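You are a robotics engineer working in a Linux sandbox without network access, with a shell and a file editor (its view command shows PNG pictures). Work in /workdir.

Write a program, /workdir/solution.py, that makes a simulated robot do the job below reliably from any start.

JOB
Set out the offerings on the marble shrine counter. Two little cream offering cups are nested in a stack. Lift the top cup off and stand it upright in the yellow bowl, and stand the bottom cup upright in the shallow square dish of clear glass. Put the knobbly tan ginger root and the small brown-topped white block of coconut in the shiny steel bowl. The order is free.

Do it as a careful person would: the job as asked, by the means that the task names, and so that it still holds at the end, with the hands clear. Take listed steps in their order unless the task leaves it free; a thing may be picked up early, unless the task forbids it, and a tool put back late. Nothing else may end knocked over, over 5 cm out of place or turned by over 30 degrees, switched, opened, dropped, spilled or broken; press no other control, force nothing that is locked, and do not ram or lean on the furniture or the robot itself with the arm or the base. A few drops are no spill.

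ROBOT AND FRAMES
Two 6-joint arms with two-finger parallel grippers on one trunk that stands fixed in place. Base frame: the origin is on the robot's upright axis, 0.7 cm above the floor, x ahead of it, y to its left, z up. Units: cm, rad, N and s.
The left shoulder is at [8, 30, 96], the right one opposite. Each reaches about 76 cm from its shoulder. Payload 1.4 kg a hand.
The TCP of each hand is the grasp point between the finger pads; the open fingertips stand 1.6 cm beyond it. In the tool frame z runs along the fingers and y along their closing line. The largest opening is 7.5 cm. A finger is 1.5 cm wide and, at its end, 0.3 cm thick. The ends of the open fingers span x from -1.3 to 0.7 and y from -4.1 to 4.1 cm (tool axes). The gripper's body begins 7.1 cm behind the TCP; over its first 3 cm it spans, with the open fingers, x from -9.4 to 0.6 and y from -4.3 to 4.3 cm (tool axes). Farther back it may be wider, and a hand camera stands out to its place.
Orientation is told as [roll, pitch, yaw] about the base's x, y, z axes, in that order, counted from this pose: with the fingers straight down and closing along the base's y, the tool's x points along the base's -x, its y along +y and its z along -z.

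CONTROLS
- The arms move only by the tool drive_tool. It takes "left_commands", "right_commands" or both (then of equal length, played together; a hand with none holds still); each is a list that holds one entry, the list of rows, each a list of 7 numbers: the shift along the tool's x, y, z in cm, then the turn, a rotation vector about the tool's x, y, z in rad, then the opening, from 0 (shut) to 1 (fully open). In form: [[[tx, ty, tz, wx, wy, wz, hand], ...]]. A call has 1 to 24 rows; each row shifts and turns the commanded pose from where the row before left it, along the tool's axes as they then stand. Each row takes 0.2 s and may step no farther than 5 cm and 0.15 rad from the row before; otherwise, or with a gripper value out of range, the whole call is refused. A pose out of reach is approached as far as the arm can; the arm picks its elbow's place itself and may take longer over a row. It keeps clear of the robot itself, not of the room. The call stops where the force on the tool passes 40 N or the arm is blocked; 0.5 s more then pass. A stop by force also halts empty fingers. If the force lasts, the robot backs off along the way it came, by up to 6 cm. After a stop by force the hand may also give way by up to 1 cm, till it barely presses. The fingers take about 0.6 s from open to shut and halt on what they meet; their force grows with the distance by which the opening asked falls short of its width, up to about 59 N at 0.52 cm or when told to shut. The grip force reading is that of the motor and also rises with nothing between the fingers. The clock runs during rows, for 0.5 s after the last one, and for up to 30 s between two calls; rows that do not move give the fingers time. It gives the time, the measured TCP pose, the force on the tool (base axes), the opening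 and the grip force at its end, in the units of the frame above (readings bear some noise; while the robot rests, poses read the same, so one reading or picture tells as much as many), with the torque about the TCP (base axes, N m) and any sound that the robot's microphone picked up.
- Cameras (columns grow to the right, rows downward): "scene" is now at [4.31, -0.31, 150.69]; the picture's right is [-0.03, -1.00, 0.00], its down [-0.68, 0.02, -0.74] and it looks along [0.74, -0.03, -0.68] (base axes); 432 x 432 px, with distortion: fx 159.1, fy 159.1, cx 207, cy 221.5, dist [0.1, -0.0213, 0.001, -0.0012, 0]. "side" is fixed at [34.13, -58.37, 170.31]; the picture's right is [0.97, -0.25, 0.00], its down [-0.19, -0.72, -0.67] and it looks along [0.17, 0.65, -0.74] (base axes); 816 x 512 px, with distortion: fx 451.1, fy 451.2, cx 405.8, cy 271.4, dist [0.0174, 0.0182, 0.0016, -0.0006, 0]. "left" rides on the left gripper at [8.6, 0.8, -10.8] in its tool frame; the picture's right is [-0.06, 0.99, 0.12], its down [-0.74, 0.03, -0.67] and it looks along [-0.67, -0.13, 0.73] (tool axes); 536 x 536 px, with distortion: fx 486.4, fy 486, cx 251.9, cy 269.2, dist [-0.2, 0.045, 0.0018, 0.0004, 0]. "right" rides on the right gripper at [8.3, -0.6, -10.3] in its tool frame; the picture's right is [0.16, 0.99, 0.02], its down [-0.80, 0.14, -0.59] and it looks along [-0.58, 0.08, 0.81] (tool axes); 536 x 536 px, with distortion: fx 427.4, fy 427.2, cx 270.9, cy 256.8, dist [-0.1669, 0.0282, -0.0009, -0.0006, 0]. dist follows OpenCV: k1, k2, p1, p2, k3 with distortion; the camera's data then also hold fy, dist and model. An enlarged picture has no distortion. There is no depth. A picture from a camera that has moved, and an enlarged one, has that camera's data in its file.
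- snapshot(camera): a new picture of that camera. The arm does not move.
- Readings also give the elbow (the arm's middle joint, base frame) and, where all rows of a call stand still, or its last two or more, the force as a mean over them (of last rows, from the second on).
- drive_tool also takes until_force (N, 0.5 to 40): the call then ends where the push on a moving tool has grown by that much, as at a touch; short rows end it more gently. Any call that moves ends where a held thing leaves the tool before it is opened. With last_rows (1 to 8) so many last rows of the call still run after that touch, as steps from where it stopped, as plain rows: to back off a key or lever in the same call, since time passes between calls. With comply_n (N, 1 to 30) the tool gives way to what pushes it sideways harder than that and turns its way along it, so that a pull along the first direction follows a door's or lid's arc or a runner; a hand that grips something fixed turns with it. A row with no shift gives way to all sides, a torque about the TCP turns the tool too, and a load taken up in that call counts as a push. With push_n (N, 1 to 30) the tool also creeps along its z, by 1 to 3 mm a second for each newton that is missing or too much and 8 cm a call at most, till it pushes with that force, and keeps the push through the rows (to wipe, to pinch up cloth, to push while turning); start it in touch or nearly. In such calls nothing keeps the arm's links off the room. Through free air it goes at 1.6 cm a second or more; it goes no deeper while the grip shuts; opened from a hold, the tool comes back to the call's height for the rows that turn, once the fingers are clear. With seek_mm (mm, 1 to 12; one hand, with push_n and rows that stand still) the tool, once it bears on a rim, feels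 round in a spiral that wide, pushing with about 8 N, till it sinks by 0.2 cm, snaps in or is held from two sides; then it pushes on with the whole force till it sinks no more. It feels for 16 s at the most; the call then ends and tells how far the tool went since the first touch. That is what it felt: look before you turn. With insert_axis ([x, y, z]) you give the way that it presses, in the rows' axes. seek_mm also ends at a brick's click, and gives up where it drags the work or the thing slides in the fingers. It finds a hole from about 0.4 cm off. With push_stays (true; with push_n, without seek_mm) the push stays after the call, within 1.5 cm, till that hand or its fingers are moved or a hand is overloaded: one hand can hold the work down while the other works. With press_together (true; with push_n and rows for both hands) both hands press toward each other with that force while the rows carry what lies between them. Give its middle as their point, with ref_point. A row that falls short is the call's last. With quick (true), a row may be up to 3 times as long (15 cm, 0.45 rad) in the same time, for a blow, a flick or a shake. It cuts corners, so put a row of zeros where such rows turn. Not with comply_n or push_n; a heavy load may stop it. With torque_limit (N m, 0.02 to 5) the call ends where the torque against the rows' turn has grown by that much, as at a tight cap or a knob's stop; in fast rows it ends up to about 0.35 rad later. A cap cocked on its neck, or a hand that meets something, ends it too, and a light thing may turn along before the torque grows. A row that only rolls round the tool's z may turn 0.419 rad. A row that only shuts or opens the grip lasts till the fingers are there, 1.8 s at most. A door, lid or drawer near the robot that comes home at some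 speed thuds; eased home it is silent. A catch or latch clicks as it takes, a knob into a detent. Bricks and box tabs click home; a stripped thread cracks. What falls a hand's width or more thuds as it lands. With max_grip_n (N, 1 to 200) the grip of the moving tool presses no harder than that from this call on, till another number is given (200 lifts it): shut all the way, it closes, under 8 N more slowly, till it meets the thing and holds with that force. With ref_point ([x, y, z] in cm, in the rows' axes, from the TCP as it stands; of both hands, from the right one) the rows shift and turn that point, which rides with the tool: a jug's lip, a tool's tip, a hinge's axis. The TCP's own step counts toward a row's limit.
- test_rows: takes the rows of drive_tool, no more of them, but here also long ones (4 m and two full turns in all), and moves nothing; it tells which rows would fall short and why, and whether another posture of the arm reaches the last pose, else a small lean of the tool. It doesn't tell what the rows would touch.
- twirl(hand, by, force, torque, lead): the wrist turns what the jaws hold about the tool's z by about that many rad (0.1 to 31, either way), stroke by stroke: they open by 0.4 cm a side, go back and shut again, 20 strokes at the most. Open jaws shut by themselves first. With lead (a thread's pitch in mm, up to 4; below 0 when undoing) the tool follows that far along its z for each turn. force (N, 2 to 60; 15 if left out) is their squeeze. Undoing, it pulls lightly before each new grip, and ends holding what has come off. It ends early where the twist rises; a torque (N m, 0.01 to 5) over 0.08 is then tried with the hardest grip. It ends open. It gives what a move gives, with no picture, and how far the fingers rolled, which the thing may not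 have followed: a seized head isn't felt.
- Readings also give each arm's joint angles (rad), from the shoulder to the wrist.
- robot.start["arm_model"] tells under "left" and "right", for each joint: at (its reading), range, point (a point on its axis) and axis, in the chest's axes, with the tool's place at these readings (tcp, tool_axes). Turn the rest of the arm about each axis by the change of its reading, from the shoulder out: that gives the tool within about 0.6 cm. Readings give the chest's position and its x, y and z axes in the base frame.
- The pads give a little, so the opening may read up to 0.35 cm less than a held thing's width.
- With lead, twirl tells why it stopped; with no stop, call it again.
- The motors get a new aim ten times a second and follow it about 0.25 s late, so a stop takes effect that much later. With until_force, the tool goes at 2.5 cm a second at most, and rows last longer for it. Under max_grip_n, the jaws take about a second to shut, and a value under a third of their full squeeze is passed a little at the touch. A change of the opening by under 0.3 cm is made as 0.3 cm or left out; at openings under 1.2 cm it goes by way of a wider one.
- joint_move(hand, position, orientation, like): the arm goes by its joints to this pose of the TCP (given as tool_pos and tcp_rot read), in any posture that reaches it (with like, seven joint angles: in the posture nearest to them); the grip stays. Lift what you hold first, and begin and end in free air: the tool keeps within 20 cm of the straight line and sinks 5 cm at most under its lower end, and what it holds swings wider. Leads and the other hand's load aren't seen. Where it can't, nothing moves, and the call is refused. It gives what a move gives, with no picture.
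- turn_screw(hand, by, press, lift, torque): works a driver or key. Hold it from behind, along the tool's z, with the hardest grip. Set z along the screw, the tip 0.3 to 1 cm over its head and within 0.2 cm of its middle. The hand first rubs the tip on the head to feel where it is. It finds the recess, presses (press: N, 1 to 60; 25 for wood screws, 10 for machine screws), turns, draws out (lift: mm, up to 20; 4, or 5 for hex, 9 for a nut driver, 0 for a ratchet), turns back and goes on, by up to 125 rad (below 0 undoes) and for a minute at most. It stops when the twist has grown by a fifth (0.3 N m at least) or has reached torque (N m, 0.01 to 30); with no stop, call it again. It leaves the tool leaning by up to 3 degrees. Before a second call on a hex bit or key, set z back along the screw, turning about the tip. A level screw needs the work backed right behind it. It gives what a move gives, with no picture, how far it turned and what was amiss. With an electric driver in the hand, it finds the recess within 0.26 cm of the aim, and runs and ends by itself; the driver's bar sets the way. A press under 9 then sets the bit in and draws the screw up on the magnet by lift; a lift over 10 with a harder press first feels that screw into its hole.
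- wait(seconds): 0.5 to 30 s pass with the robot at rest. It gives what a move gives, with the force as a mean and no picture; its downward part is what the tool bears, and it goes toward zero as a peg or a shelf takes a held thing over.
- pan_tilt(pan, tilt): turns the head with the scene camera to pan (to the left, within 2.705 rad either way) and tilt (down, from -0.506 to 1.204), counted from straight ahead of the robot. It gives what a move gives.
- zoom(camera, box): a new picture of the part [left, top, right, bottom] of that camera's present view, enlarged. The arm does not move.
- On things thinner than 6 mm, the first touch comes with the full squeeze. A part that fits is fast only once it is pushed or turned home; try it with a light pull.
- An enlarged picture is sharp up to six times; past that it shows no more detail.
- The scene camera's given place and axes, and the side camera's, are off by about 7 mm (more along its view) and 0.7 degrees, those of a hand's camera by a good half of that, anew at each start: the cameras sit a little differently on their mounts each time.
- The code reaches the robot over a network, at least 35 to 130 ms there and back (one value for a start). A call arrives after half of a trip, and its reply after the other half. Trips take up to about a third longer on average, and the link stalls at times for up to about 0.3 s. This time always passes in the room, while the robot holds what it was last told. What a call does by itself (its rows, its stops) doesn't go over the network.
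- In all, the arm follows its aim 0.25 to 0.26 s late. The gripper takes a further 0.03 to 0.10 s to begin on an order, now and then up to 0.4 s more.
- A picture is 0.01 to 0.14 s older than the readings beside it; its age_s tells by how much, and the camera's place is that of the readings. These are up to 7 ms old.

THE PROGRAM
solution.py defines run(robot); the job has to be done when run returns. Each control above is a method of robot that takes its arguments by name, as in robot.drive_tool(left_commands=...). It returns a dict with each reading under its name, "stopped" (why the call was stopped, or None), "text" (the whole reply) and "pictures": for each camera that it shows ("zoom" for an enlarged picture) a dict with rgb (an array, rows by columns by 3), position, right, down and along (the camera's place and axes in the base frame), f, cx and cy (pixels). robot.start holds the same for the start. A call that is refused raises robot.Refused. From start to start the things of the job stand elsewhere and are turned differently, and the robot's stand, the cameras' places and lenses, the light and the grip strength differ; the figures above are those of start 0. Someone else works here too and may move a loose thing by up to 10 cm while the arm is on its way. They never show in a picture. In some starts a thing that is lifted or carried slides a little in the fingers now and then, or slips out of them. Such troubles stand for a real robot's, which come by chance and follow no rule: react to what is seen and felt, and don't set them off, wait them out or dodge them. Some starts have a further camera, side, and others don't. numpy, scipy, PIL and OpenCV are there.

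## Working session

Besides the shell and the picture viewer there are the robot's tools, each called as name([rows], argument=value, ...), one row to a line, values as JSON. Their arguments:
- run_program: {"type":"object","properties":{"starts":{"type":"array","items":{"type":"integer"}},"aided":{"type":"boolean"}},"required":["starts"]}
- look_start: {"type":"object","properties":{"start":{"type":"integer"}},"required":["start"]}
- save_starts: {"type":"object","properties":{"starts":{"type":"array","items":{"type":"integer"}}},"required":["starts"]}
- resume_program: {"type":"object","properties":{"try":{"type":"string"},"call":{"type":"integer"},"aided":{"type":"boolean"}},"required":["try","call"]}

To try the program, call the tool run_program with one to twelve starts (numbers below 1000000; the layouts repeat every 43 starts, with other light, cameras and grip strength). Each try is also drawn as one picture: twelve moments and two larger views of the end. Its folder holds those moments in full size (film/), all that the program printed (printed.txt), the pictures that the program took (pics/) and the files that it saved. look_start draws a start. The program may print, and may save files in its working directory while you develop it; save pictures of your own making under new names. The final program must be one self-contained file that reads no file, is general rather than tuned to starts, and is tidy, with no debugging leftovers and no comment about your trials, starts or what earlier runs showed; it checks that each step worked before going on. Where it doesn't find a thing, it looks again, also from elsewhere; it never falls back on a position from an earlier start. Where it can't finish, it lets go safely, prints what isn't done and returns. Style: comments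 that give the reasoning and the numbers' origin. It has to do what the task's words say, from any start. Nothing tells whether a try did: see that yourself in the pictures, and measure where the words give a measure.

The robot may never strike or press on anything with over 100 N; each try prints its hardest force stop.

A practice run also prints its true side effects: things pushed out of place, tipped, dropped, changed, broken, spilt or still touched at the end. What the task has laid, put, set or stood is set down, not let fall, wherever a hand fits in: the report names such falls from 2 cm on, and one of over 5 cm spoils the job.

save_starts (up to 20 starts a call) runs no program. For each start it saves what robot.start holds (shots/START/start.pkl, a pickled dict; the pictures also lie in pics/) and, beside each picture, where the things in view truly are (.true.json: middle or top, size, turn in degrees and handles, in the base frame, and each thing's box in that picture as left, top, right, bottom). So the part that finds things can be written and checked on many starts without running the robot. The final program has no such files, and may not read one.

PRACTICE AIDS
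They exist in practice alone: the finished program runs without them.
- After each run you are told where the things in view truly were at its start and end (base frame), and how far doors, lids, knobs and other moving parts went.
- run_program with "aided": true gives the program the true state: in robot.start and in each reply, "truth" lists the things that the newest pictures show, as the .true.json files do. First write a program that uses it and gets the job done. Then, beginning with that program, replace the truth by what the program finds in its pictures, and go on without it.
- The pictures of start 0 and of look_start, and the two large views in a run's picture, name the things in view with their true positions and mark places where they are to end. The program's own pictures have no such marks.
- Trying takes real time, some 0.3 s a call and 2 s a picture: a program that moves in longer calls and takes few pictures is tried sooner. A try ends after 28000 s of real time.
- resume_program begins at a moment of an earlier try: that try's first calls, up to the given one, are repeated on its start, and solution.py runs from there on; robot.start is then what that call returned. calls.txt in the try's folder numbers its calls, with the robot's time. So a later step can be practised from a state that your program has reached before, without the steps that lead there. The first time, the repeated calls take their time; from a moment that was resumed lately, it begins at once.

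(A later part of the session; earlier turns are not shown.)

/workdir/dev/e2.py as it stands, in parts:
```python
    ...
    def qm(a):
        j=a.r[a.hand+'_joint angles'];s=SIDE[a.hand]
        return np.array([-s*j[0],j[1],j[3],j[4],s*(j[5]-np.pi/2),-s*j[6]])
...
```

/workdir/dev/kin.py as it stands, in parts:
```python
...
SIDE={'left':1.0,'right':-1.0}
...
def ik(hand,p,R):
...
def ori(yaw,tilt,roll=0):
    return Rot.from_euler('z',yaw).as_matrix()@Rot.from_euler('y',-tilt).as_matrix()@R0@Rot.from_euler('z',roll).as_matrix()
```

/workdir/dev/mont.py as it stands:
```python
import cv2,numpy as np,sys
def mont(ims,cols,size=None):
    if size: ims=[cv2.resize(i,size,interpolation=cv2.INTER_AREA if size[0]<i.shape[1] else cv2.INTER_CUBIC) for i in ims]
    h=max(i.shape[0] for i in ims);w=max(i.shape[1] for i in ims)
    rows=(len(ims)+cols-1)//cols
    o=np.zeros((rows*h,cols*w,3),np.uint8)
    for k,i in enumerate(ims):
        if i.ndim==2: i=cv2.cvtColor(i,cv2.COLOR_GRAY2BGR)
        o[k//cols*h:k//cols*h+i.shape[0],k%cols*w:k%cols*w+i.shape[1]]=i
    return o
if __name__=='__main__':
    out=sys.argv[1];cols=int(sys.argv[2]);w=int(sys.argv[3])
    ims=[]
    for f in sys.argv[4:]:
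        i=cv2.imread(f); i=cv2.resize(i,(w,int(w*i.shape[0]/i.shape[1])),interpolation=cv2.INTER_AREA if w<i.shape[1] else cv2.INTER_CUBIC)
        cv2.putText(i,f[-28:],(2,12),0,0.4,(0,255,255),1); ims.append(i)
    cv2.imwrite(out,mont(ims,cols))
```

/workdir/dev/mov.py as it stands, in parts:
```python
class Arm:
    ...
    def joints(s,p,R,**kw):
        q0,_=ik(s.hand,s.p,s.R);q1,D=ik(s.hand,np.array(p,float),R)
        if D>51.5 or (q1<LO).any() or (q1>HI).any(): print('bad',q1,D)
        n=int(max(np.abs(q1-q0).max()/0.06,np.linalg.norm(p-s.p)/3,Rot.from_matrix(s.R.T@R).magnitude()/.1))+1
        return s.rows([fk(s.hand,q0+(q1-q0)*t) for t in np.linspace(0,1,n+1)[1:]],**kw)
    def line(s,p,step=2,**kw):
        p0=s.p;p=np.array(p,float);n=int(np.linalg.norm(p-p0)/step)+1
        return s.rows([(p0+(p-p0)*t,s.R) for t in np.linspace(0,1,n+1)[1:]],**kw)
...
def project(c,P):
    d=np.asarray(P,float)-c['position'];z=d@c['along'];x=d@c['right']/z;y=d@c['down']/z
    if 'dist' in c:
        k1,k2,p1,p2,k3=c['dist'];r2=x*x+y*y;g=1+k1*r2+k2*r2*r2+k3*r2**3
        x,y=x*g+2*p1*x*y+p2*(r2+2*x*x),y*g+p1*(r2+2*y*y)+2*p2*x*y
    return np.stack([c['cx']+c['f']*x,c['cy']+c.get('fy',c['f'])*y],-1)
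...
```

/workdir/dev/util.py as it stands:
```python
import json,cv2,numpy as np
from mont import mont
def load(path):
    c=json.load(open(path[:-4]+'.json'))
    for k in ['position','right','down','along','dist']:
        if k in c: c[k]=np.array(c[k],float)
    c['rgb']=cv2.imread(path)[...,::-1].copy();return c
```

```bash
cd /workdir; python3 dev/mont.py dev/m.png 4 450 $(ls runs/005_start4/pics/*.png | tail -n +5); python3 - <<'E'
import pickle,numpy as np
np.set_printoptions(precision=1,suppress=True,linewidth=150)
for s in [4,5,6]:
  L=pickle.load(open(f'/workdir/runs/005_start{s}/log.pkl','rb'))
  for h in ['right','left']:
    qc=np.array([l[1] for l in L if l[0]==h]);qm=np.array([l[2] for l in L if l[0]==h])
    d=np.diff(qm,axis=0);e=(qc-qm)[1:]*1000
    print(s,h)
    for sg in [1,-1]:
      print('  ',sg,[f"{e[d[:,j]*sg>.003,j].mean():.1f}+-{e[d[:,j]*sg>.003,j].std():.1f}" for j in range(6)])
    if s==4 and h=='right':
      for i in range(25): print((qc[i]-qc.mean(0))*1000,(qm[i]-qc.mean(0))*1000)
E
```

```text
4 right
   1 ['2.8+-2.1', '3.5+-8.6', '-9.5+-16.9', '0.8+-14.4', '4.0+-2.3', '3.1+-2.3']
   -1 ['-4.9+-2.2', '-7.0+-9.4', '3.6+-23.4', '-0.5+-11.0', '-3.1+-2.6', '-3.7+-2.3']
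[ 2.8 -5.9  6.6  4.8 -4.3 -1.7] [  1.3 -10.   26.6 -12.   -0.1  -4. ]
[ 16.9   7.1  -9.6 -11.7  -5.4  -5.5] [ 12.3   5.  -23.4  -1.   -1.1  -4. ]
[-26.6  -6.9 -16.1  -5.3  -4.4  -9.8] [-21.7   4.  -25.4  -1.   -5.1  -4. ]
[ 6.2  8.2 -2.7 19.9 -5.9 -1.8] [  5.3  21.  -53.4  44.   -3.1  -1. ]
[ 12.1  -3.1 -10.   -7.6  -3.4  -3.4] [ 12.3  21.  -34.4  15.   -3.1  -1. ]
[-10.9  -6.8  -3.   10.    4.7  -1.8] [-5.7  0.   0.6  9.   1.9  1. ]
[ -6.6  -5.8   8.3  21.4 -13.   12.1] [ -5.7 -12.   35.6   6.  -10.1   8. ]
[17.4  5.1  2.1 -0.3 19.6 17.5] [13.3 -9.  16.6  1.  12.9 11. ]
[ 22.9  11.5   3.2 -11.    2.1   1.8] [20.3  4.   0.6 -6.   5.9  4. ]
[-14.2   0.5   4.   11.8 -12.1 -14. ] [ -8.7   4.   18.6  -3.   -7.1 -11. ]
[ -4.  -18.3  19.8  -2.5   6.1  -9.1] [ -5.7  -9.   30.6  -8.    3.9 -11. ]
[ 20.3  11.6   6.5 -22.9   2.7   2.2] [ 17.3   4.    2.6 -15.    3.9  -3. ]
[ 13.3 -11.7  20.7 -12.4  -5.8   5.2] [ 15.3  -2.   33.6 -26.   -1.1   4. ]
[  1.9  19.8   1.1  -4.1  -2.4 -19.1] [  3.3  26.  -28.4   2.   -0.1 -15. ]
[-14.1   3.3   5.9  19.   -6.9  14.2] [-10.7  21.    0.6  16.   -5.1  10. ]
[-2.2 14.6 -6.3 -5.3  5.1  6.3] [ -5.7  21.  -16.4   1.   -0.1  10. ]
[  3.2 -11.3 -17.2 -13.3   8.2   5.8] [ -1.7   7.  -16.4  -8.    5.9   6. ]
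[ -0.7 -17.2   9.4 -11.9  -6.4   1.4] [ -0.7 -24.   47.6 -33.   -3.1   6. ]
[-25.7   0.4  -8.1   4.8   1.2  -3.6] [-19.7 -26.   42.6 -26.   -0.1   3. ]
[  9.6 -13.4  15.9  12.2  12.2   7.9] [ 10.3 -19.   18.6   8.    3.9   6. ]
[ 10.7   5.9  -0.2 -13.6   0.5 -15.3] [ 10.3  -9.    9.6 -15.   -0.1  -9. ]
[-15.8  -1.2  -7.9  -8.9 -10.4  -2.8] [-12.7   0.  -13.4  -6.   -3.1  -4. ]
[ 5.6 11.6 -1.3 16.  18.9  7.8] [-0.7  2.   6.6  4.  15.9  3. ]
[-27.1  10.5   3.    8.6   6.6  -1.4] [-17.7   2.    7.6   8.    6.9   3. ]
[  5.1  -8.6 -23.9   2.2  -7.5   6.9] [  3.3   2.  -28.4  11.   -1.1   8. ]
4 left
   1 ['3.8+-2.8', '8.5+-7.7', '9.6+-14.2', '-0.7+-12.8', '4.3+-2.9', '3.5+-2.0']
   -1 ['-3.8+-0.9', '-17.7+-7.5', '10.4+-16.2', '-6.3+-8.1', '-1.2+-2.6', '-2.2+-1.8']
5 right
   1 ['5.8+-3.0', '-0.7+-7.3', '-3.2+-15.5', '5.2+-8.9', '0.6+-1.4', '6.8+-2.0']
   -1 ['-3.4+-1.6', '-10.4+-5.7', '6.3+-12.9', '3.0+-7.8', '-5.9+-2.8', '-2.1+-4.2']
5 left
   1 ['1.8+-2.0', '9.1+-9.4', '-1.1+-10.6', '5.3+-4.5', '4.6+-1.3', '3.2+-2.7']
   -1 ['-3.8+-2.7', '-17.0+-10.0', '-2.7+-9.6', '-0.6+-4.6', '-4.8+-2.3', '-2.8+-3.3']
6 right
   1 ['4.2+-1.5', '7.8+-3.2', '-5.2+-8.8', '3.3+-6.4', '3.4+-2.8', '3.0+-2.0']
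   -1 ['-2.8+-2.0', '-6.5+-4.9', '-4.3+-8.0', '-5.5+-5.7', '-2.2+-2.1', '-2.6+-2.5']
6 left
   1 ['2.2+-2.5', '14.6+-2.1', '-3.5+-7.2', '5.4+-4.4', '2.9+-3.1', '2.0+-0.9']
   -1 ['-4.4+-1.8', '-11.6+-3.2', '-6.8+-7.1', '-3.2+-5.8', '-3.0+-2.5', '-4.1+-2.4']
```

View /workdir/dev/m.png

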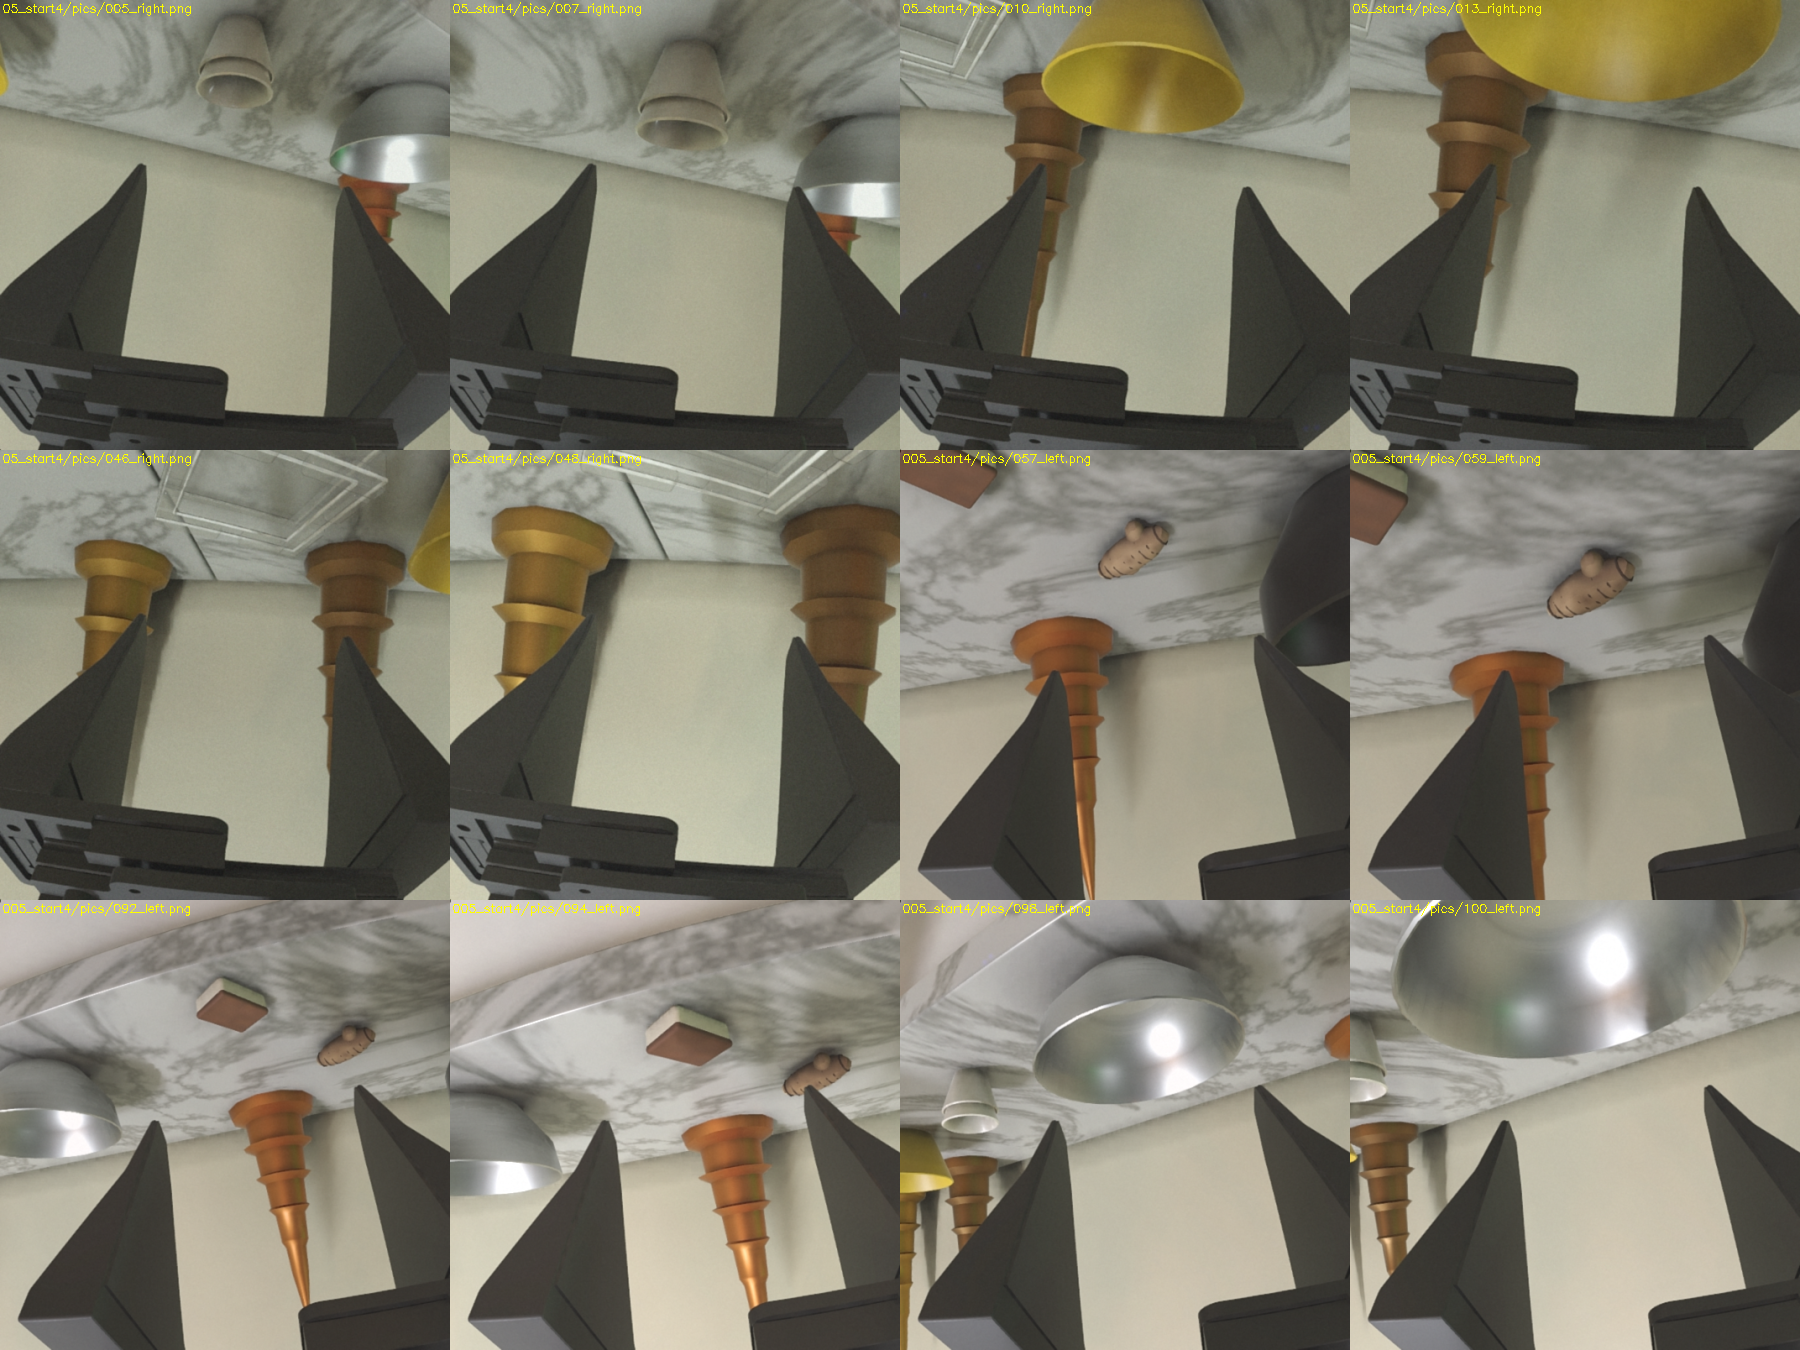

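```bash
cd /workdir/dev; cat > ov.py <<'E'
from kin import *
from util import *
import glob
exec(open('mov.py').read())
def truth(s): return json.load(open(f'/workdir/shots/{s}/pics/000_scene.true.json'))['things']
def outline(t):
    a=np.linspace(0,2*np.pi,80);sx,sy,_=t['size'];y=np.radians(t['yaw'])
    P=np.stack([np.cos(a),np.sin(a)],1)
    if t['name'][0] in 'gd': P/=np.abs(P).max(1)[:,None]
    P=P*[sx/2,sy/2]@np.array([[np.cos(y),np.sin(y)],[-np.sin(y),np.cos(y)]])+t['centre'][:2]
    z=t['foot_top_z'][1] if t['name'][0] not in 'pf' else t['foot_top_z'][0]+1
    return np.c_[P,np.full(80,z)]
if __name__=='__main__':
  ims=[]
  for s in [4,5,6]:
    for f in [sorted(glob.glob(f'../runs/005_start{s}/pics/*png'))[4:][i] for i in [1,2,7,10]]:
        c=load(f);im=c['rgb'][...,::-1].copy()
        for t in truth(s):
            P=outline(t);d=P-c['position']
            if (d@c['along']/np.linalg.norm(d,axis=1)).min()<.6: continue
            cv2.polylines(im,[project(c,P).astype(np.int32)],False,(0,0,255))
        ims.append(im[::-1,::-1])
  cv2.imwrite('m.png',mont(ims,4,(450,450)))
E
python3 ov.py
```

```text
(no output)
```

View /workdir/dev/m.png

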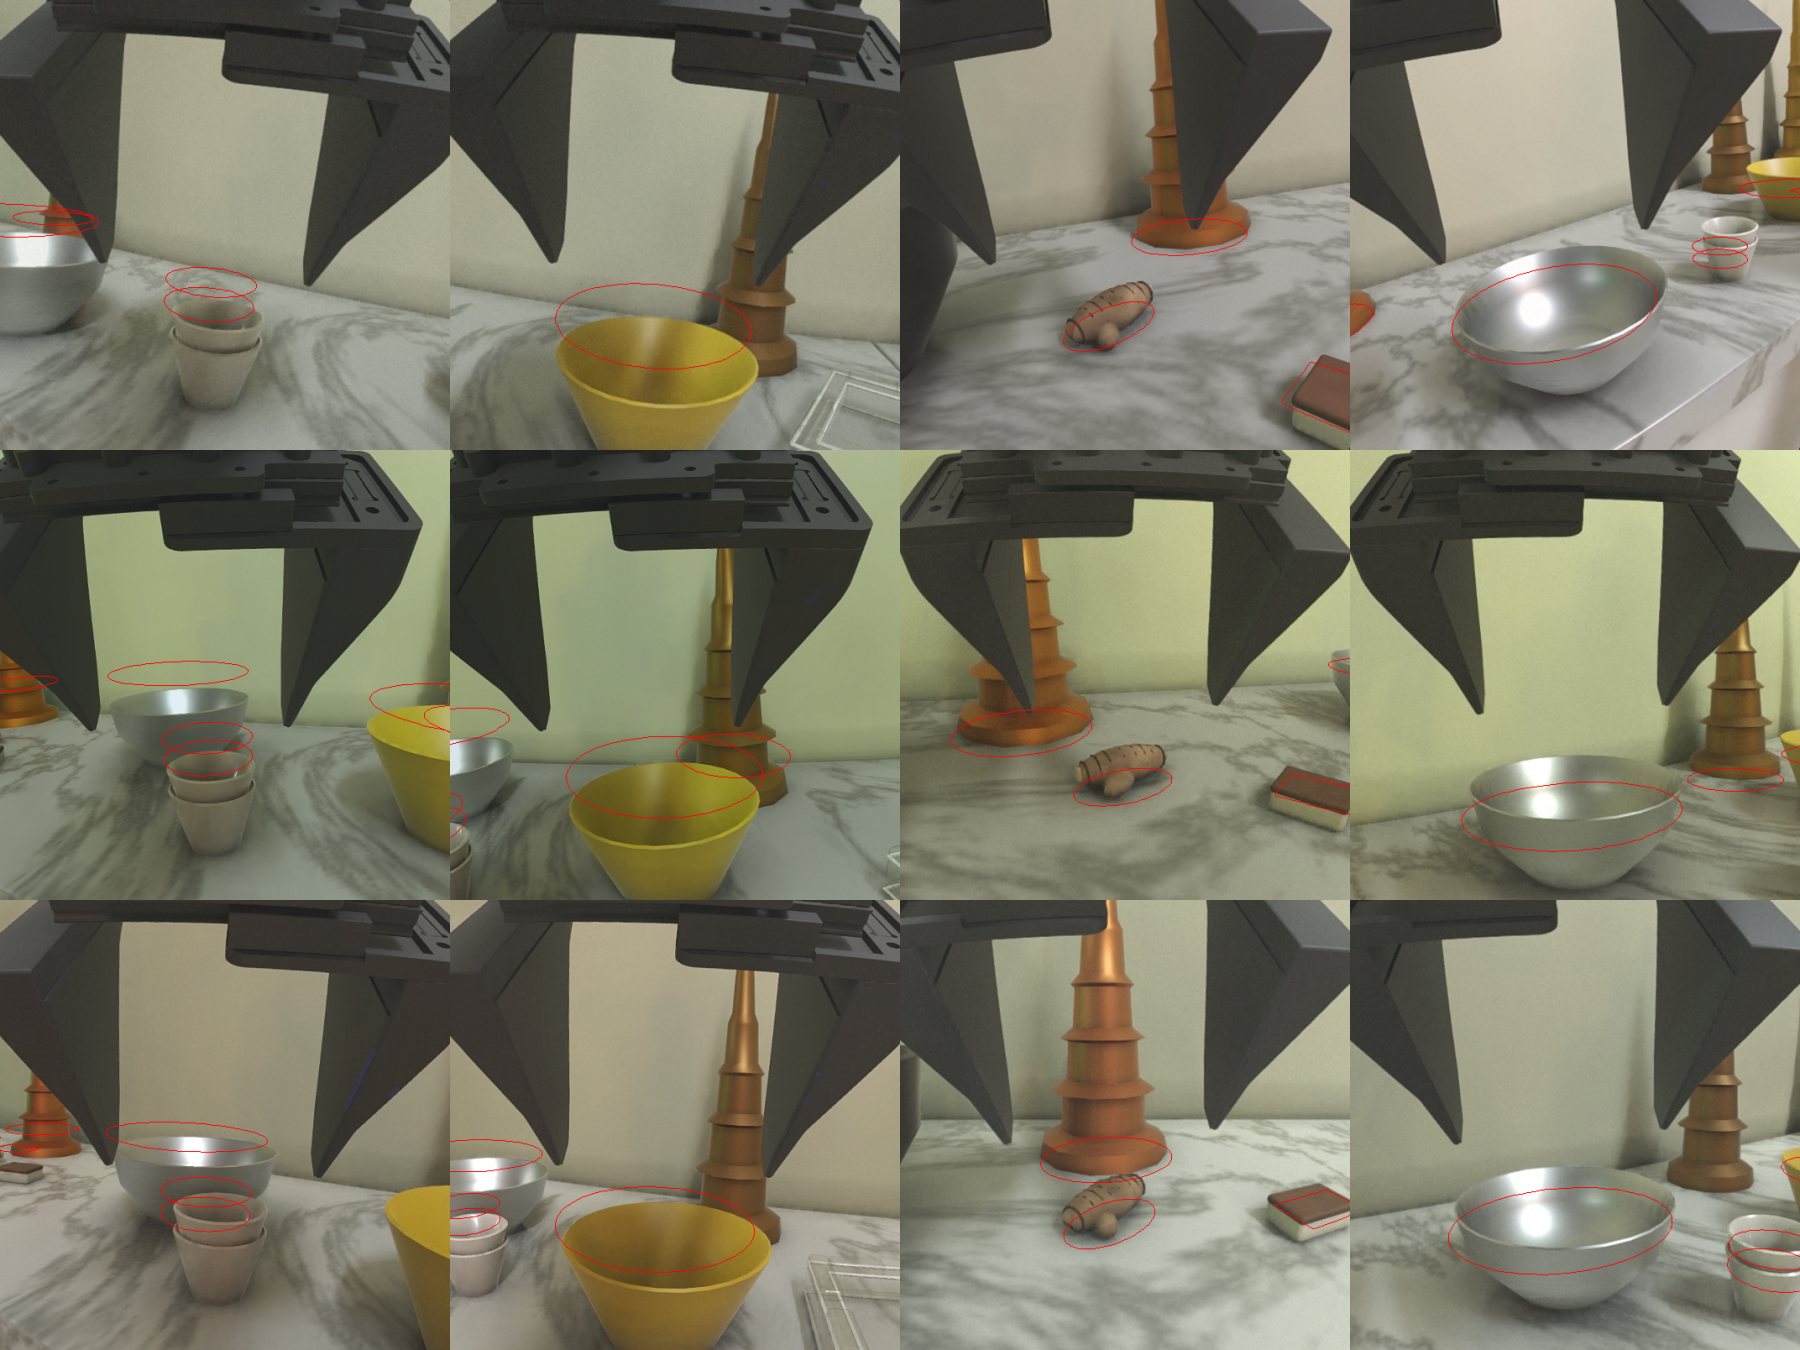

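```bash
cd /workdir; cat > dev/e3.py <<'E'
def run(robot):
    import pickle
    rad=np.radians;T={}
    for t in robot.start['truth']:
        if t['name'] not in T: T[t['name']]=t
    z0=T['yellow dish']['foot_top_z'][0];out={'start':robot.start,'tiles':[],'hand':[],'park':{}}
    arms={h:Arm(robot,h) for h in SIDE}
    def park(a):
        s=SIDE[a.hand];a.joints([23,13*s,103],ori(-s*np.pi/4,rad(60)))
    for h,a in arms.items():
        if a.p[2]<100: a.line([a.p[0]-(2 if a.p[0]>35 else 0),a.p[1],100.5],step=3)
        park(a);out['park'][h]=(a.r,robot.snapshot(camera=h)['pictures'][h])
    r=robot.snapshot(camera='scene');c=r['pictures']['scene'];out['wide']=c;out['truth']=r['truth']
    yaw=rad(T['offering cup']['yaw']-180);n=np.array([np.cos(yaw),np.sin(yaw),0]);l=np.array([-n[1],n[0],0])
    o=np.array(T['offering cup']['centre']);o[2]=z0
    for k in range(-2,3):
        P=[o+l*(28*k+a)+n*b for a in (-15,15) for b in (-14,32)]
        uv=project(c,P);b=np.clip(np.r_[uv.min(0),uv.max(0)],0,432).astype(int)
        if b[2]-b[0]>10: out['tiles'].append(robot.zoom(camera='scene',box=b.tolist())['pictures']['zoom'])
    for n_ in ['offering cup','yellow dish','glass ashtray','fresh ginger root','dried coconut piece','weighing bowl']:
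        c=np.array(T[n_]['centre']);ref=T['glass ashtray' if n_[0] in 'oyg' else 'fresh ginger root']['centre']
        hand='left' if ref[1]>-5 else 'right'
        a=arms[hand];s=SIDE[hand]
        other=arms['left' if hand=='right' else 'right']
        if other.p[0]!=23 and np.hypot(other.p[0]-23,abs(other.p[1])-13)>1: park(other)
        az=np.arctan2(c[1]-30*s,c[0]-6);u=np.array([np.cos(az),np.sin(az),0])
        def go(back,h):
            p=c-back*u;p[2]=z0+h
            for th in range(42,100,2):
                q,D=ik(hand,p,ori(az,rad(th)))
                if D<50.8 and q[3]>-1.5 and q[3]<1.5:break
            a.joints(p,ori(az,rad(th)))
        if a.p[2]<104: a.joints([6+28*u[0],30*s+28*u[1],111],ori(az,rad(50)))
        for back,h in ([(13,12),(5,11)] if n_[0] in 'ygw' else [(7,12),(1,7.5)] if n_[0]=='o' else [(7,10),(1,5)]):
            go(back,h);r=robot.snapshot(camera=hand);out['hand'].append((n_,hand,a.r,r['pictures'][hand],r['truth']))
        go(13,14)
        if n_[0] in 'gw': a.joints([6+28*u[0],30*s+28*u[1],111],ori(az,rad(50)))
    pickle.dump(out,open('log.pkl','wb'))
E
cat dev/kin.py dev/mov.py dev/e3.py > solution.py
```

```text
(no output)
```

run_program(starts=[43,44,45,46,47,48,49,50,51,52,54,58], aided=true)

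```text
start 43: the program ran to its end; ended at 70 s after 47 calls; force stops 0; side effects: none; picture: runs/006_start43/film.png
truly, at the start (base frame, cm): offering cup middle [56.4, -3.5, 97.3], turned -174.0 degrees; yellow dish middle [67.2, -5.9, 97.4], turned 78.0 degrees; offering cup middle [56.4, -3.5, 96.1], turned -174.0 degrees; glass ashtray middle [56.4, -30.9, 95.7], turned 178.0 degrees; fresh ginger root middle [56.5, 27.2, 95.4], turned -103.0 degrees; weighing bowl middle [66.1, 13.5, 97.1], turned -99.0 degrees; dried coconut piece middle [59.4, 41.8, 95.1], turned -78.0 degrees; incense bowl middle [55.7, 54.6, 98.9], turned -175.0 degrees; pagoda ornament middle [68.6, 36.5, 105.8], turned -175.0 degrees; pagoda ornament middle [77.7, -25.8, 109.8], turned -127.0 degrees
truly, at the end (base frame, cm): offering cup middle [56.4, -3.5, 97.3], turned -174.0 degrees; yellow dish middle [67.2, -5.9, 97.4], turned 78.0 degrees; offering cup middle [56.4, -3.5, 96.1], turned -174.0 degrees; glass ashtray middle [56.4, -30.9, 95.7], turned 178.0 degrees; fresh ginger root middle [56.5, 27.2, 95.4], turned -103.0 degrees; weighing bowl middle [66.1, 13.5, 97.1], turned -99.0 degrees; dried coconut piece middle [59.4, 41.8, 95.1], turned -78.0 degrees; pagoda ornament middle [68.6, 36.5, 105.8], turned -175.0 degrees; incense bowl middle [55.7, 54.6, 98.9], turned -175.0 degrees

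start 44: the program ran to its end; ended at 60 s after 45 calls; force stops 0; side effects: none; picture: runs/006_start44/film.png
truly, at the start (base frame, cm): offering cup middle [46.5, -0.7, 98.3], turned 174.0 degrees; yellow dish middle [43.0, -13.4, 98.3], turned 143.0 degrees; offering cup middle [46.5, -0.7, 97.1], turned 174.0 degrees; glass ashtray middle [49.1, -34.7, 96.5], turned -109.0 degrees; fresh ginger root middle [60.2, 27.3, 96.4], turned -120.0 degrees; weighing bowl middle [55.7, 10.6, 98.1], turned -8.0 degrees; dried coconut piece middle [51.1, 29.1, 96.1], turned 101.0 degrees; offering vase middle [42.5, -72.1, 103.6], turned 168.0 degrees; pagoda ornament middle [57.6, -50.5, 114.5], turned 155.0 degrees; incense bowl middle [58.3, 54.0, 99.8], turned -157.0 degrees; pagoda ornament middle [68.5, 39.4, 107.1], turned 139.0 degrees; pagoda ornament middle [61.2, -22.3, 111.4], turned 145.0 degrees
truly, at the end (base frame, cm): offering cup middle [46.5, -0.7, 98.3], turned 174.0 degrees; yellow dish middle [43.0, -13.4, 98.3], turned 143.0 degrees; offering cup middle [46.5, -0.7, 97.1], turned 174.0 degrees; glass ashtray middle [49.1, -34.7, 96.5], turned -109.0 degrees; fresh ginger root middle [60.2, 27.3, 96.4], turned -120.0 degrees; weighing bowl middle [54.4, 15.7, 98.1], turned -9.0 degrees; dried coconut piece middle [51.1, 29.1, 96.1], turned 101.0 degrees; pagoda ornament middle [61.2, -22.3, 111.4], turned 145.0 degrees; pagoda ornament middle [68.5, 39.4, 107.1], turned 139.0 degrees; incense bowl middle [58.3, 54.0, 99.8], turned -157.0 degrees

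start 45: the program ran to its end; ended at 62 s after 46 calls; force stops 0; side effects: none; picture: runs/006_start45/film.png
truly, at the start (base frame, cm): offering cup middle [51.8, 31.6, 98.5], turned -137.0 degrees; yellow dish middle [60.4, 23.0, 98.6], turned -44.0 degrees; offering cup middle [51.8, 31.6, 97.4], turned -137.0 degrees; glass ashtray middle [67.9, 9.5, 96.9], turned -74.0 degrees; fresh ginger root middle [42.6, 58.4, 96.7], turned 66.0 degrees; weighing bowl middle [56.7, 47.0, 98.4], turned 113.0 degrees; dried coconut piece middle [25.6, 68.1, 96.4], turned -7.0 degrees; incense bowl middle [16.9, 77.5, 100.1], turned -173.0 degrees; pagoda ornament middle [35.9, 75.0, 108.4], turned -149.0 degrees; pagoda ornament middle [16.2, 98.0, 104.6], turned -112.0 degrees
truly, at the end (base frame, cm): offering cup middle [51.8, 31.6, 98.5], turned -137.0 degrees; yellow dish middle [60.4, 23.0, 98.6], turned -44.0 degrees; offering cup middle [51.8, 31.6, 97.4], turned -137.0 degrees; glass ashtray middle [67.9, 9.5, 96.9], turned -74.0 degrees; fresh ginger root middle [42.6, 58.4, 96.7], turned 66.0 degrees; weighing bowl middle [56.7, 47.0, 98.4], turned 113.0 degrees; dried coconut piece middle [25.6, 68.1, 96.4], turned -7.0 degrees; pagoda ornament middle [35.9, 75.0, 108.4], turned -149.0 degrees; incense bowl middle [16.9, 77.5, 100.1], turned -173.0 degrees

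start 46: the program ran to its end; ended at 74 s after 47 calls; force stops 0; side effects: none; picture: runs/006_start46/film.png
truly, at the start (base frame, cm): offering cup middle [54.7, -7.7, 98.7], turned 174.0 degrees; yellow dish middle [70.0, -16.8, 98.8], turned -178.0 degrees; offering cup middle [54.7, -7.7, 97.6], turned 174.0 degrees; glass ashtray middle [55.9, -40.5, 97.1], turned 48.0 degrees; fresh ginger root middle [65.2, 19.7, 96.9], turned 154.0 degrees; weighing bowl middle [71.5, 2.4, 98.5], turned -32.0 degrees; dried coconut piece middle [54.5, 26.9, 96.6], turned -176.0 degrees; incense bowl middle [64.4, 48.0, 100.3], turned 135.0 degrees; pagoda ornament middle [78.3, 22.2, 107.0], turned -180.0 degrees; pagoda ornament middle [72.3, -34.8, 111.7], turned -150.0 degrees
truly, at the end (base frame, cm): offering cup middle [54.7, -7.7, 98.7], turned 174.0 degrees; yellow dish middle [70.0, -16.8, 98.8], turned -178.0 degrees; offering cup middle [54.7, -7.7, 97.6], turned 174.0 degrees; glass ashtray middle [55.9, -40.5, 97.1], turned 48.0 degrees; fresh ginger root middle [65.2, 19.7, 96.9], turned 154.0 degrees; weighing bowl middle [71.5, 2.4, 98.5], turned -32.0 degrees; dried coconut piece middle [54.5, 26.9, 96.6], turned -176.0 degrees; incense bowl middle [64.4, 48.0, 100.3], turned 135.0 degrees

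start 47: the program ran to its end; ended at 66 s after 47 calls; force stops 0; side effects: none; picture: runs/006_start47/film.png
truly, at the start (base frame, cm): offering cup middle [56.8, -12.3, 97.5], turned 176.0 degrees; yellow dish middle [59.5, -31.5, 97.6], turned 162.0 degrees; offering cup middle [56.8, -12.3, 96.3], turned 176.0 degrees; glass ashtray middle [57.8, -46.9, 95.9], turned -122.0 degrees; fresh ginger root middle [65.0, 29.7, 95.6], turned -56.0 degrees; weighing bowl middle [57.8, 4.1, 97.3], turned -95.0 degrees; dried coconut piece middle [55.1, 22.0, 95.3], turned -145.0 degrees; incense bowl middle [64.8, 44.9, 99.1], turned -162.0 degrees; pagoda ornament middle [78.9, 20.7, 107.4], turned -172.0 degrees
truly, at the end (base frame, cm): offering cup middle [56.8, -12.3, 97.5], turned 176.0 degrees; yellow dish middle [59.5, -31.5, 97.6], turned 162.0 degrees; offering cup middle [56.8, -12.3, 96.3], turned 176.0 degrees; glass ashtray middle [57.8, -46.9, 95.9], turned -122.0 degrees; fresh ginger root middle [65.0, 29.7, 95.6], turned -56.0 degrees; weighing bowl middle [57.8, 4.1, 97.3], turned -95.0 degrees; dried coconut piece middle [55.1, 22.0, 95.3], turned -145.0 degrees; incense bowl middle [64.8, 44.9, 99.1], turned -162.0 degrees

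start 48: the program ran to its end; ended at 67 s after 47 calls; force stops 0; side effects: none; picture: runs/006_start48/film.png
truly, at the start (base frame, cm): offering cup middle [53.2, -10.5, 97.2], turned 180.0 degrees; yellow dish middle [58.3, -24.3, 97.2], turned -97.0 degrees; offering cup middle [53.2, -10.5, 96.0], turned 180.0 degrees; glass ashtray middle [52.6, -44.6, 95.4], turned 105.0 degrees; fresh ginger root middle [61.6, 24.9, 95.3], turned 107.0 degrees; weighing bowl middle [66.3, -1.3, 97.0], turned -105.0 degrees; dried coconut piece middle [56.6, 15.6, 95.0], turned 39.0 degrees; incense bowl middle [58.2, 45.6, 98.7], turned 126.0 degrees; pagoda ornament middle [73.3, 31.5, 105.9], turned 140.0 degrees; pagoda ornament middle [73.5, -29.1, 108.5], turned 159.0 degrees
truly, at the end (base frame, cm): offering cup middle [53.2, -10.5, 97.2], turned 180.0 degrees; yellow dish middle [58.3, -24.3, 97.2], turned -97.0 degrees; offering cup middle [53.2, -10.5, 96.0], turned 180.0 degrees; glass ashtray middle [52.6, -44.6, 95.4], turned 105.0 degrees; fresh ginger root middle [61.6, 24.9, 95.3], turned 107.0 degrees; weighing bowl middle [66.3, -1.3, 97.0], turned -105.0 degrees; dried coconut piece middle [56.6, 15.6, 95.0], turned 39.0 degrees; incense bowl middle [58.2, 45.6, 98.7], turned 126.0 degrees

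start 49: the program ran to its end; ended at 62 s after 47 calls; force stops 0; side effects: none; picture: runs/006_start49/film.png
truly, at the start (base frame, cm): offering cup middle [55.2, -4.6, 97.4], turned 179.0 degrees; yellow dish middle [55.9, -18.3, 97.5], turned -12.0 degrees; offering cup middle [55.2, -4.6, 96.2], turned 179.0 degrees; glass ashtray middle [56.4, -33.3, 95.7], turned -87.0 degrees; fresh ginger root middle [63.2, 34.0, 95.5], turned -42.0 degrees; weighing bowl middle [64.5, 2.8, 97.2], turned -92.0 degrees; dried coconut piece middle [61.8, 22.8, 95.2], turned 108.0 degrees; incense bowl middle [61.3, 51.0, 99.0], turned -133.0 degrees; pagoda ornament middle [73.6, 34.3, 107.2], turned 141.0 degrees
truly, at the end (base frame, cm): offering cup middle [55.2, -4.6, 97.4], turned 179.0 degrees; yellow dish middle [55.9, -18.3, 97.5], turned -12.0 degrees; offering cup middle [55.2, -4.6, 96.2], turned 179.0 degrees; glass ashtray middle [56.4, -33.3, 95.7], turned -87.0 degrees; fresh ginger root middle [63.2, 34.0, 95.5], turned -42.0 degrees; weighing bowl middle [64.5, 2.8, 97.2], turned -92.0 degrees; dried coconut piece middle [61.8, 22.8, 95.2], turned 108.0 degrees

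start 50: the program ran to its end; ended at 65 s after 47 calls; force stops 0; side effects: none; picture: runs/006_start50/film.png
truly, at the start (base frame, cm): offering cup middle [54.8, 6.5, 98.7], turned 179.0 degrees; yellow dish middle [65.8, 0.2, 98.7], turned -178.0 degrees; offering cup middle [54.8, 6.5, 97.5], turned 179.0 degrees; glass ashtray middle [50.6, -27.8, 97.0], turned 16.0 degrees; fresh ginger root middle [61.9, 39.0, 96.8], turned 108.0 degrees; weighing bowl middle [64.7, 21.9, 98.5], turned -145.0 degrees; dried coconut piece middle [55.0, 47.5, 96.5], turned 76.0 degrees; pagoda ornament middle [72.1, -19.5, 110.4], turned 171.0 degrees
truly, at the end (base frame, cm): offering cup middle [54.8, 6.5, 98.7], turned 179.0 degrees; yellow dish middle [65.8, 0.2, 98.7], turned -178.0 degrees; offering cup middle [54.8, 6.5, 97.5], turned 179.0 degrees; glass ashtray middle [55.8, -26.7, 97.0], turned 17.0 degrees; fresh ginger root middle [61.9, 39.0, 96.8], turned 108.0 degrees; weighing bowl middle [64.7, 21.9, 98.5], turned -145.0 degrees; dried coconut piece middle [55.0, 47.5, 96.5], turned 76.0 degrees; pagoda ornament middle [74.9, 40.0, 108.2], turned 141.0 degrees

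start 51: the program ran to its end; ended at 71 s after 47 calls; force stops 0; side effects: none; picture: runs/006_start51/film.png
truly, at the start (base frame, cm): offering cup middle [59.7, -17.1, 98.5], turned 175.0 degrees; yellow dish middle [59.4, -30.8, 98.6], turned -16.0 degrees; offering cup middle [59.7, -17.1, 97.3], turned 175.0 degrees; glass ashtray middle [56.9, -50.1, 96.8], turned 167.0 degrees; fresh ginger root middle [57.8, 9.7, 96.6], turned 2.0 degrees; weighing bowl middle [76.8, -8.0, 98.3], turned -120.0 degrees; dried coconut piece middle [61.6, 25.3, 96.3], turned 4.0 degrees; incense bowl middle [70.1, 38.8, 100.1], turned 124.0 degrees
truly, at the end (base frame, cm): offering cup middle [59.7, -17.1, 98.5], turned 175.0 degrees; yellow dish middle [59.4, -30.8, 98.6], turned -16.0 degrees; offering cup middle [59.7, -17.1, 97.3], turned 175.0 degrees; glass ashtray middle [56.9, -50.1, 96.8], turned 167.0 degrees; fresh ginger root middle [57.8, 9.7, 96.6], turned 2.0 degrees; weighing bowl middle [76.8, -8.0, 98.3], turned -120.0 degrees; dried coconut piece middle [61.6, 25.3, 96.3], turned 4.0 degrees

start 52: the program ran to its end; ended at 67 s after 47 calls; force stops 0; side effects: none; picture: runs/006_start52/film.png
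truly, at the start (base frame, cm): offering cup middle [53.8, -2.0, 98.8], turned -179.0 degrees; yellow dish middle [51.7, -13.3, 98.9], turned 135.0 degrees; offering cup middle [53.8, -2.0, 97.6], turned -179.0 degrees; glass ashtray middle [58.9, -32.6, 97.1], turned -156.0 degrees; fresh ginger root middle [62.8, 35.5, 96.9], turned 61.0 degrees; weighing bowl middle [60.9, 16.0, 98.6], turned -145.0 degrees; dried coconut piece middle [49.2, 32.6, 96.6], turned -1.0 degrees; incense bowl middle [58.5, 54.6, 100.4], turned -141.0 degrees
truly, at the end (base frame, cm): offering cup middle [53.8, -2.0, 98.8], turned -179.0 degrees; yellow dish middle [51.7, -13.3, 98.9], turned 135.0 degrees; offering cup middle [53.8, -2.0, 97.6], turned -179.0 degrees; glass ashtray middle [58.9, -32.6, 97.1], turned -156.0 degrees; fresh ginger root middle [62.8, 35.5, 96.9], turned 61.0 degrees; weighing bowl middle [60.9, 16.0, 98.6], turned -145.0 degrees; dried coconut piece middle [49.2, 32.6, 96.6], turned -1.0 degrees; incense bowl middle [58.5, 54.6, 100.4], turned -141.0 degrees; pagoda ornament middle [72.6, 41.4, 107.1], turned -172.0 degrees

start 54: the program ran to its end; ended at 71 s after 47 calls; force stops 0; side effects: none; picture: runs/006_start54/film.png
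truly, at the start (base frame, cm): offering cup middle [62.1, 1.3, 98.3], turned 176.0 degrees; yellow dish middle [73.9, -6.5, 98.4], turned -37.0 degrees; offering cup middle [62.1, 1.3, 97.1], turned 176.0 degrees; glass ashtray middle [63.5, -27.3, 96.6], turned -23.0 degrees; fresh ginger root middle [66.7, 35.8, 96.4], turned 118.0 degrees; weighing bowl middle [68.9, 14.9, 98.1], turned 90.0 degrees; dried coconut piece middle [61.2, 43.9, 96.1], turned 61.0 degrees; pagoda ornament middle [75.0, -47.0, 114.1], turned -141.0 degrees; incense bowl middle [70.9, 56.4, 99.9], turned -154.0 degrees; pagoda ornament middle [80.7, -23.2, 110.7], turned -174.0 degrees; pagoda ornament middle [82.4, 35.9, 106.9], turned -161.0 degrees
truly, at the end (base frame, cm): offering cup middle [62.1, 1.3, 98.3], turned 176.0 degrees; yellow dish middle [73.9, -6.5, 98.4], turned -37.0 degrees; offering cup middle [62.1, 1.3, 97.1], turned 176.0 degrees; glass ashtray middle [63.5, -27.3, 96.6], turned -23.0 degrees; fresh ginger root middle [66.7, 35.8, 96.4], turned 118.0 degrees; weighing bowl middle [68.9, 14.9, 98.1], turned 90.0 degrees; dried coconut piece middle [61.2, 43.9, 96.1], turned 61.0 degrees

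start 58: the program ran to its end; ended at 62 s after 47 calls; force stops 0; side effects: none; picture: runs/006_start58/film.png
truly, at the start (base frame, cm): offering cup middle [31.3, -57.2, 98.0], turned 128.0 degrees; yellow dish middle [36.5, -66.3, 98.1], turned 21.0 degrees; offering cup middle [31.3, -57.2, 96.8], turned 128.0 degrees; glass ashtray middle [9.0, -82.6, 96.4], turned 5.0 degrees; fresh ginger root middle [52.4, -42.8, 96.1], turned 146.0 degrees; weighing bowl middle [48.8, -54.1, 97.8], turned 116.0 degrees; dried coconut piece middle [62.1, -46.0, 95.8], turned 126.0 degrees; pagoda ornament middle [28.7, -81.8, 110.4], turned 153.0 degrees
truly, at the end (base frame, cm): offering cup middle [31.3, -57.2, 98.0], turned 128.0 degrees; yellow dish middle [36.5, -66.3, 98.1], turned 21.0 degrees; offering cup middle [31.3, -57.2, 96.8], turned 128.0 degrees; glass ashtray middle [9.0, -82.6, 96.4], turned 5.0 degrees; fresh ginger root middle [52.4, -42.8, 96.1], turned 146.0 degrees; weighing bowl middle [48.8, -54.1, 97.8], turned 116.0 degrees; dried coconut piece middle [62.1, -46.0, 95.8], turned 126.0 degrees; pagoda ornament middle [28.7, -81.8, 110.4], turned 153.0 degrees
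```

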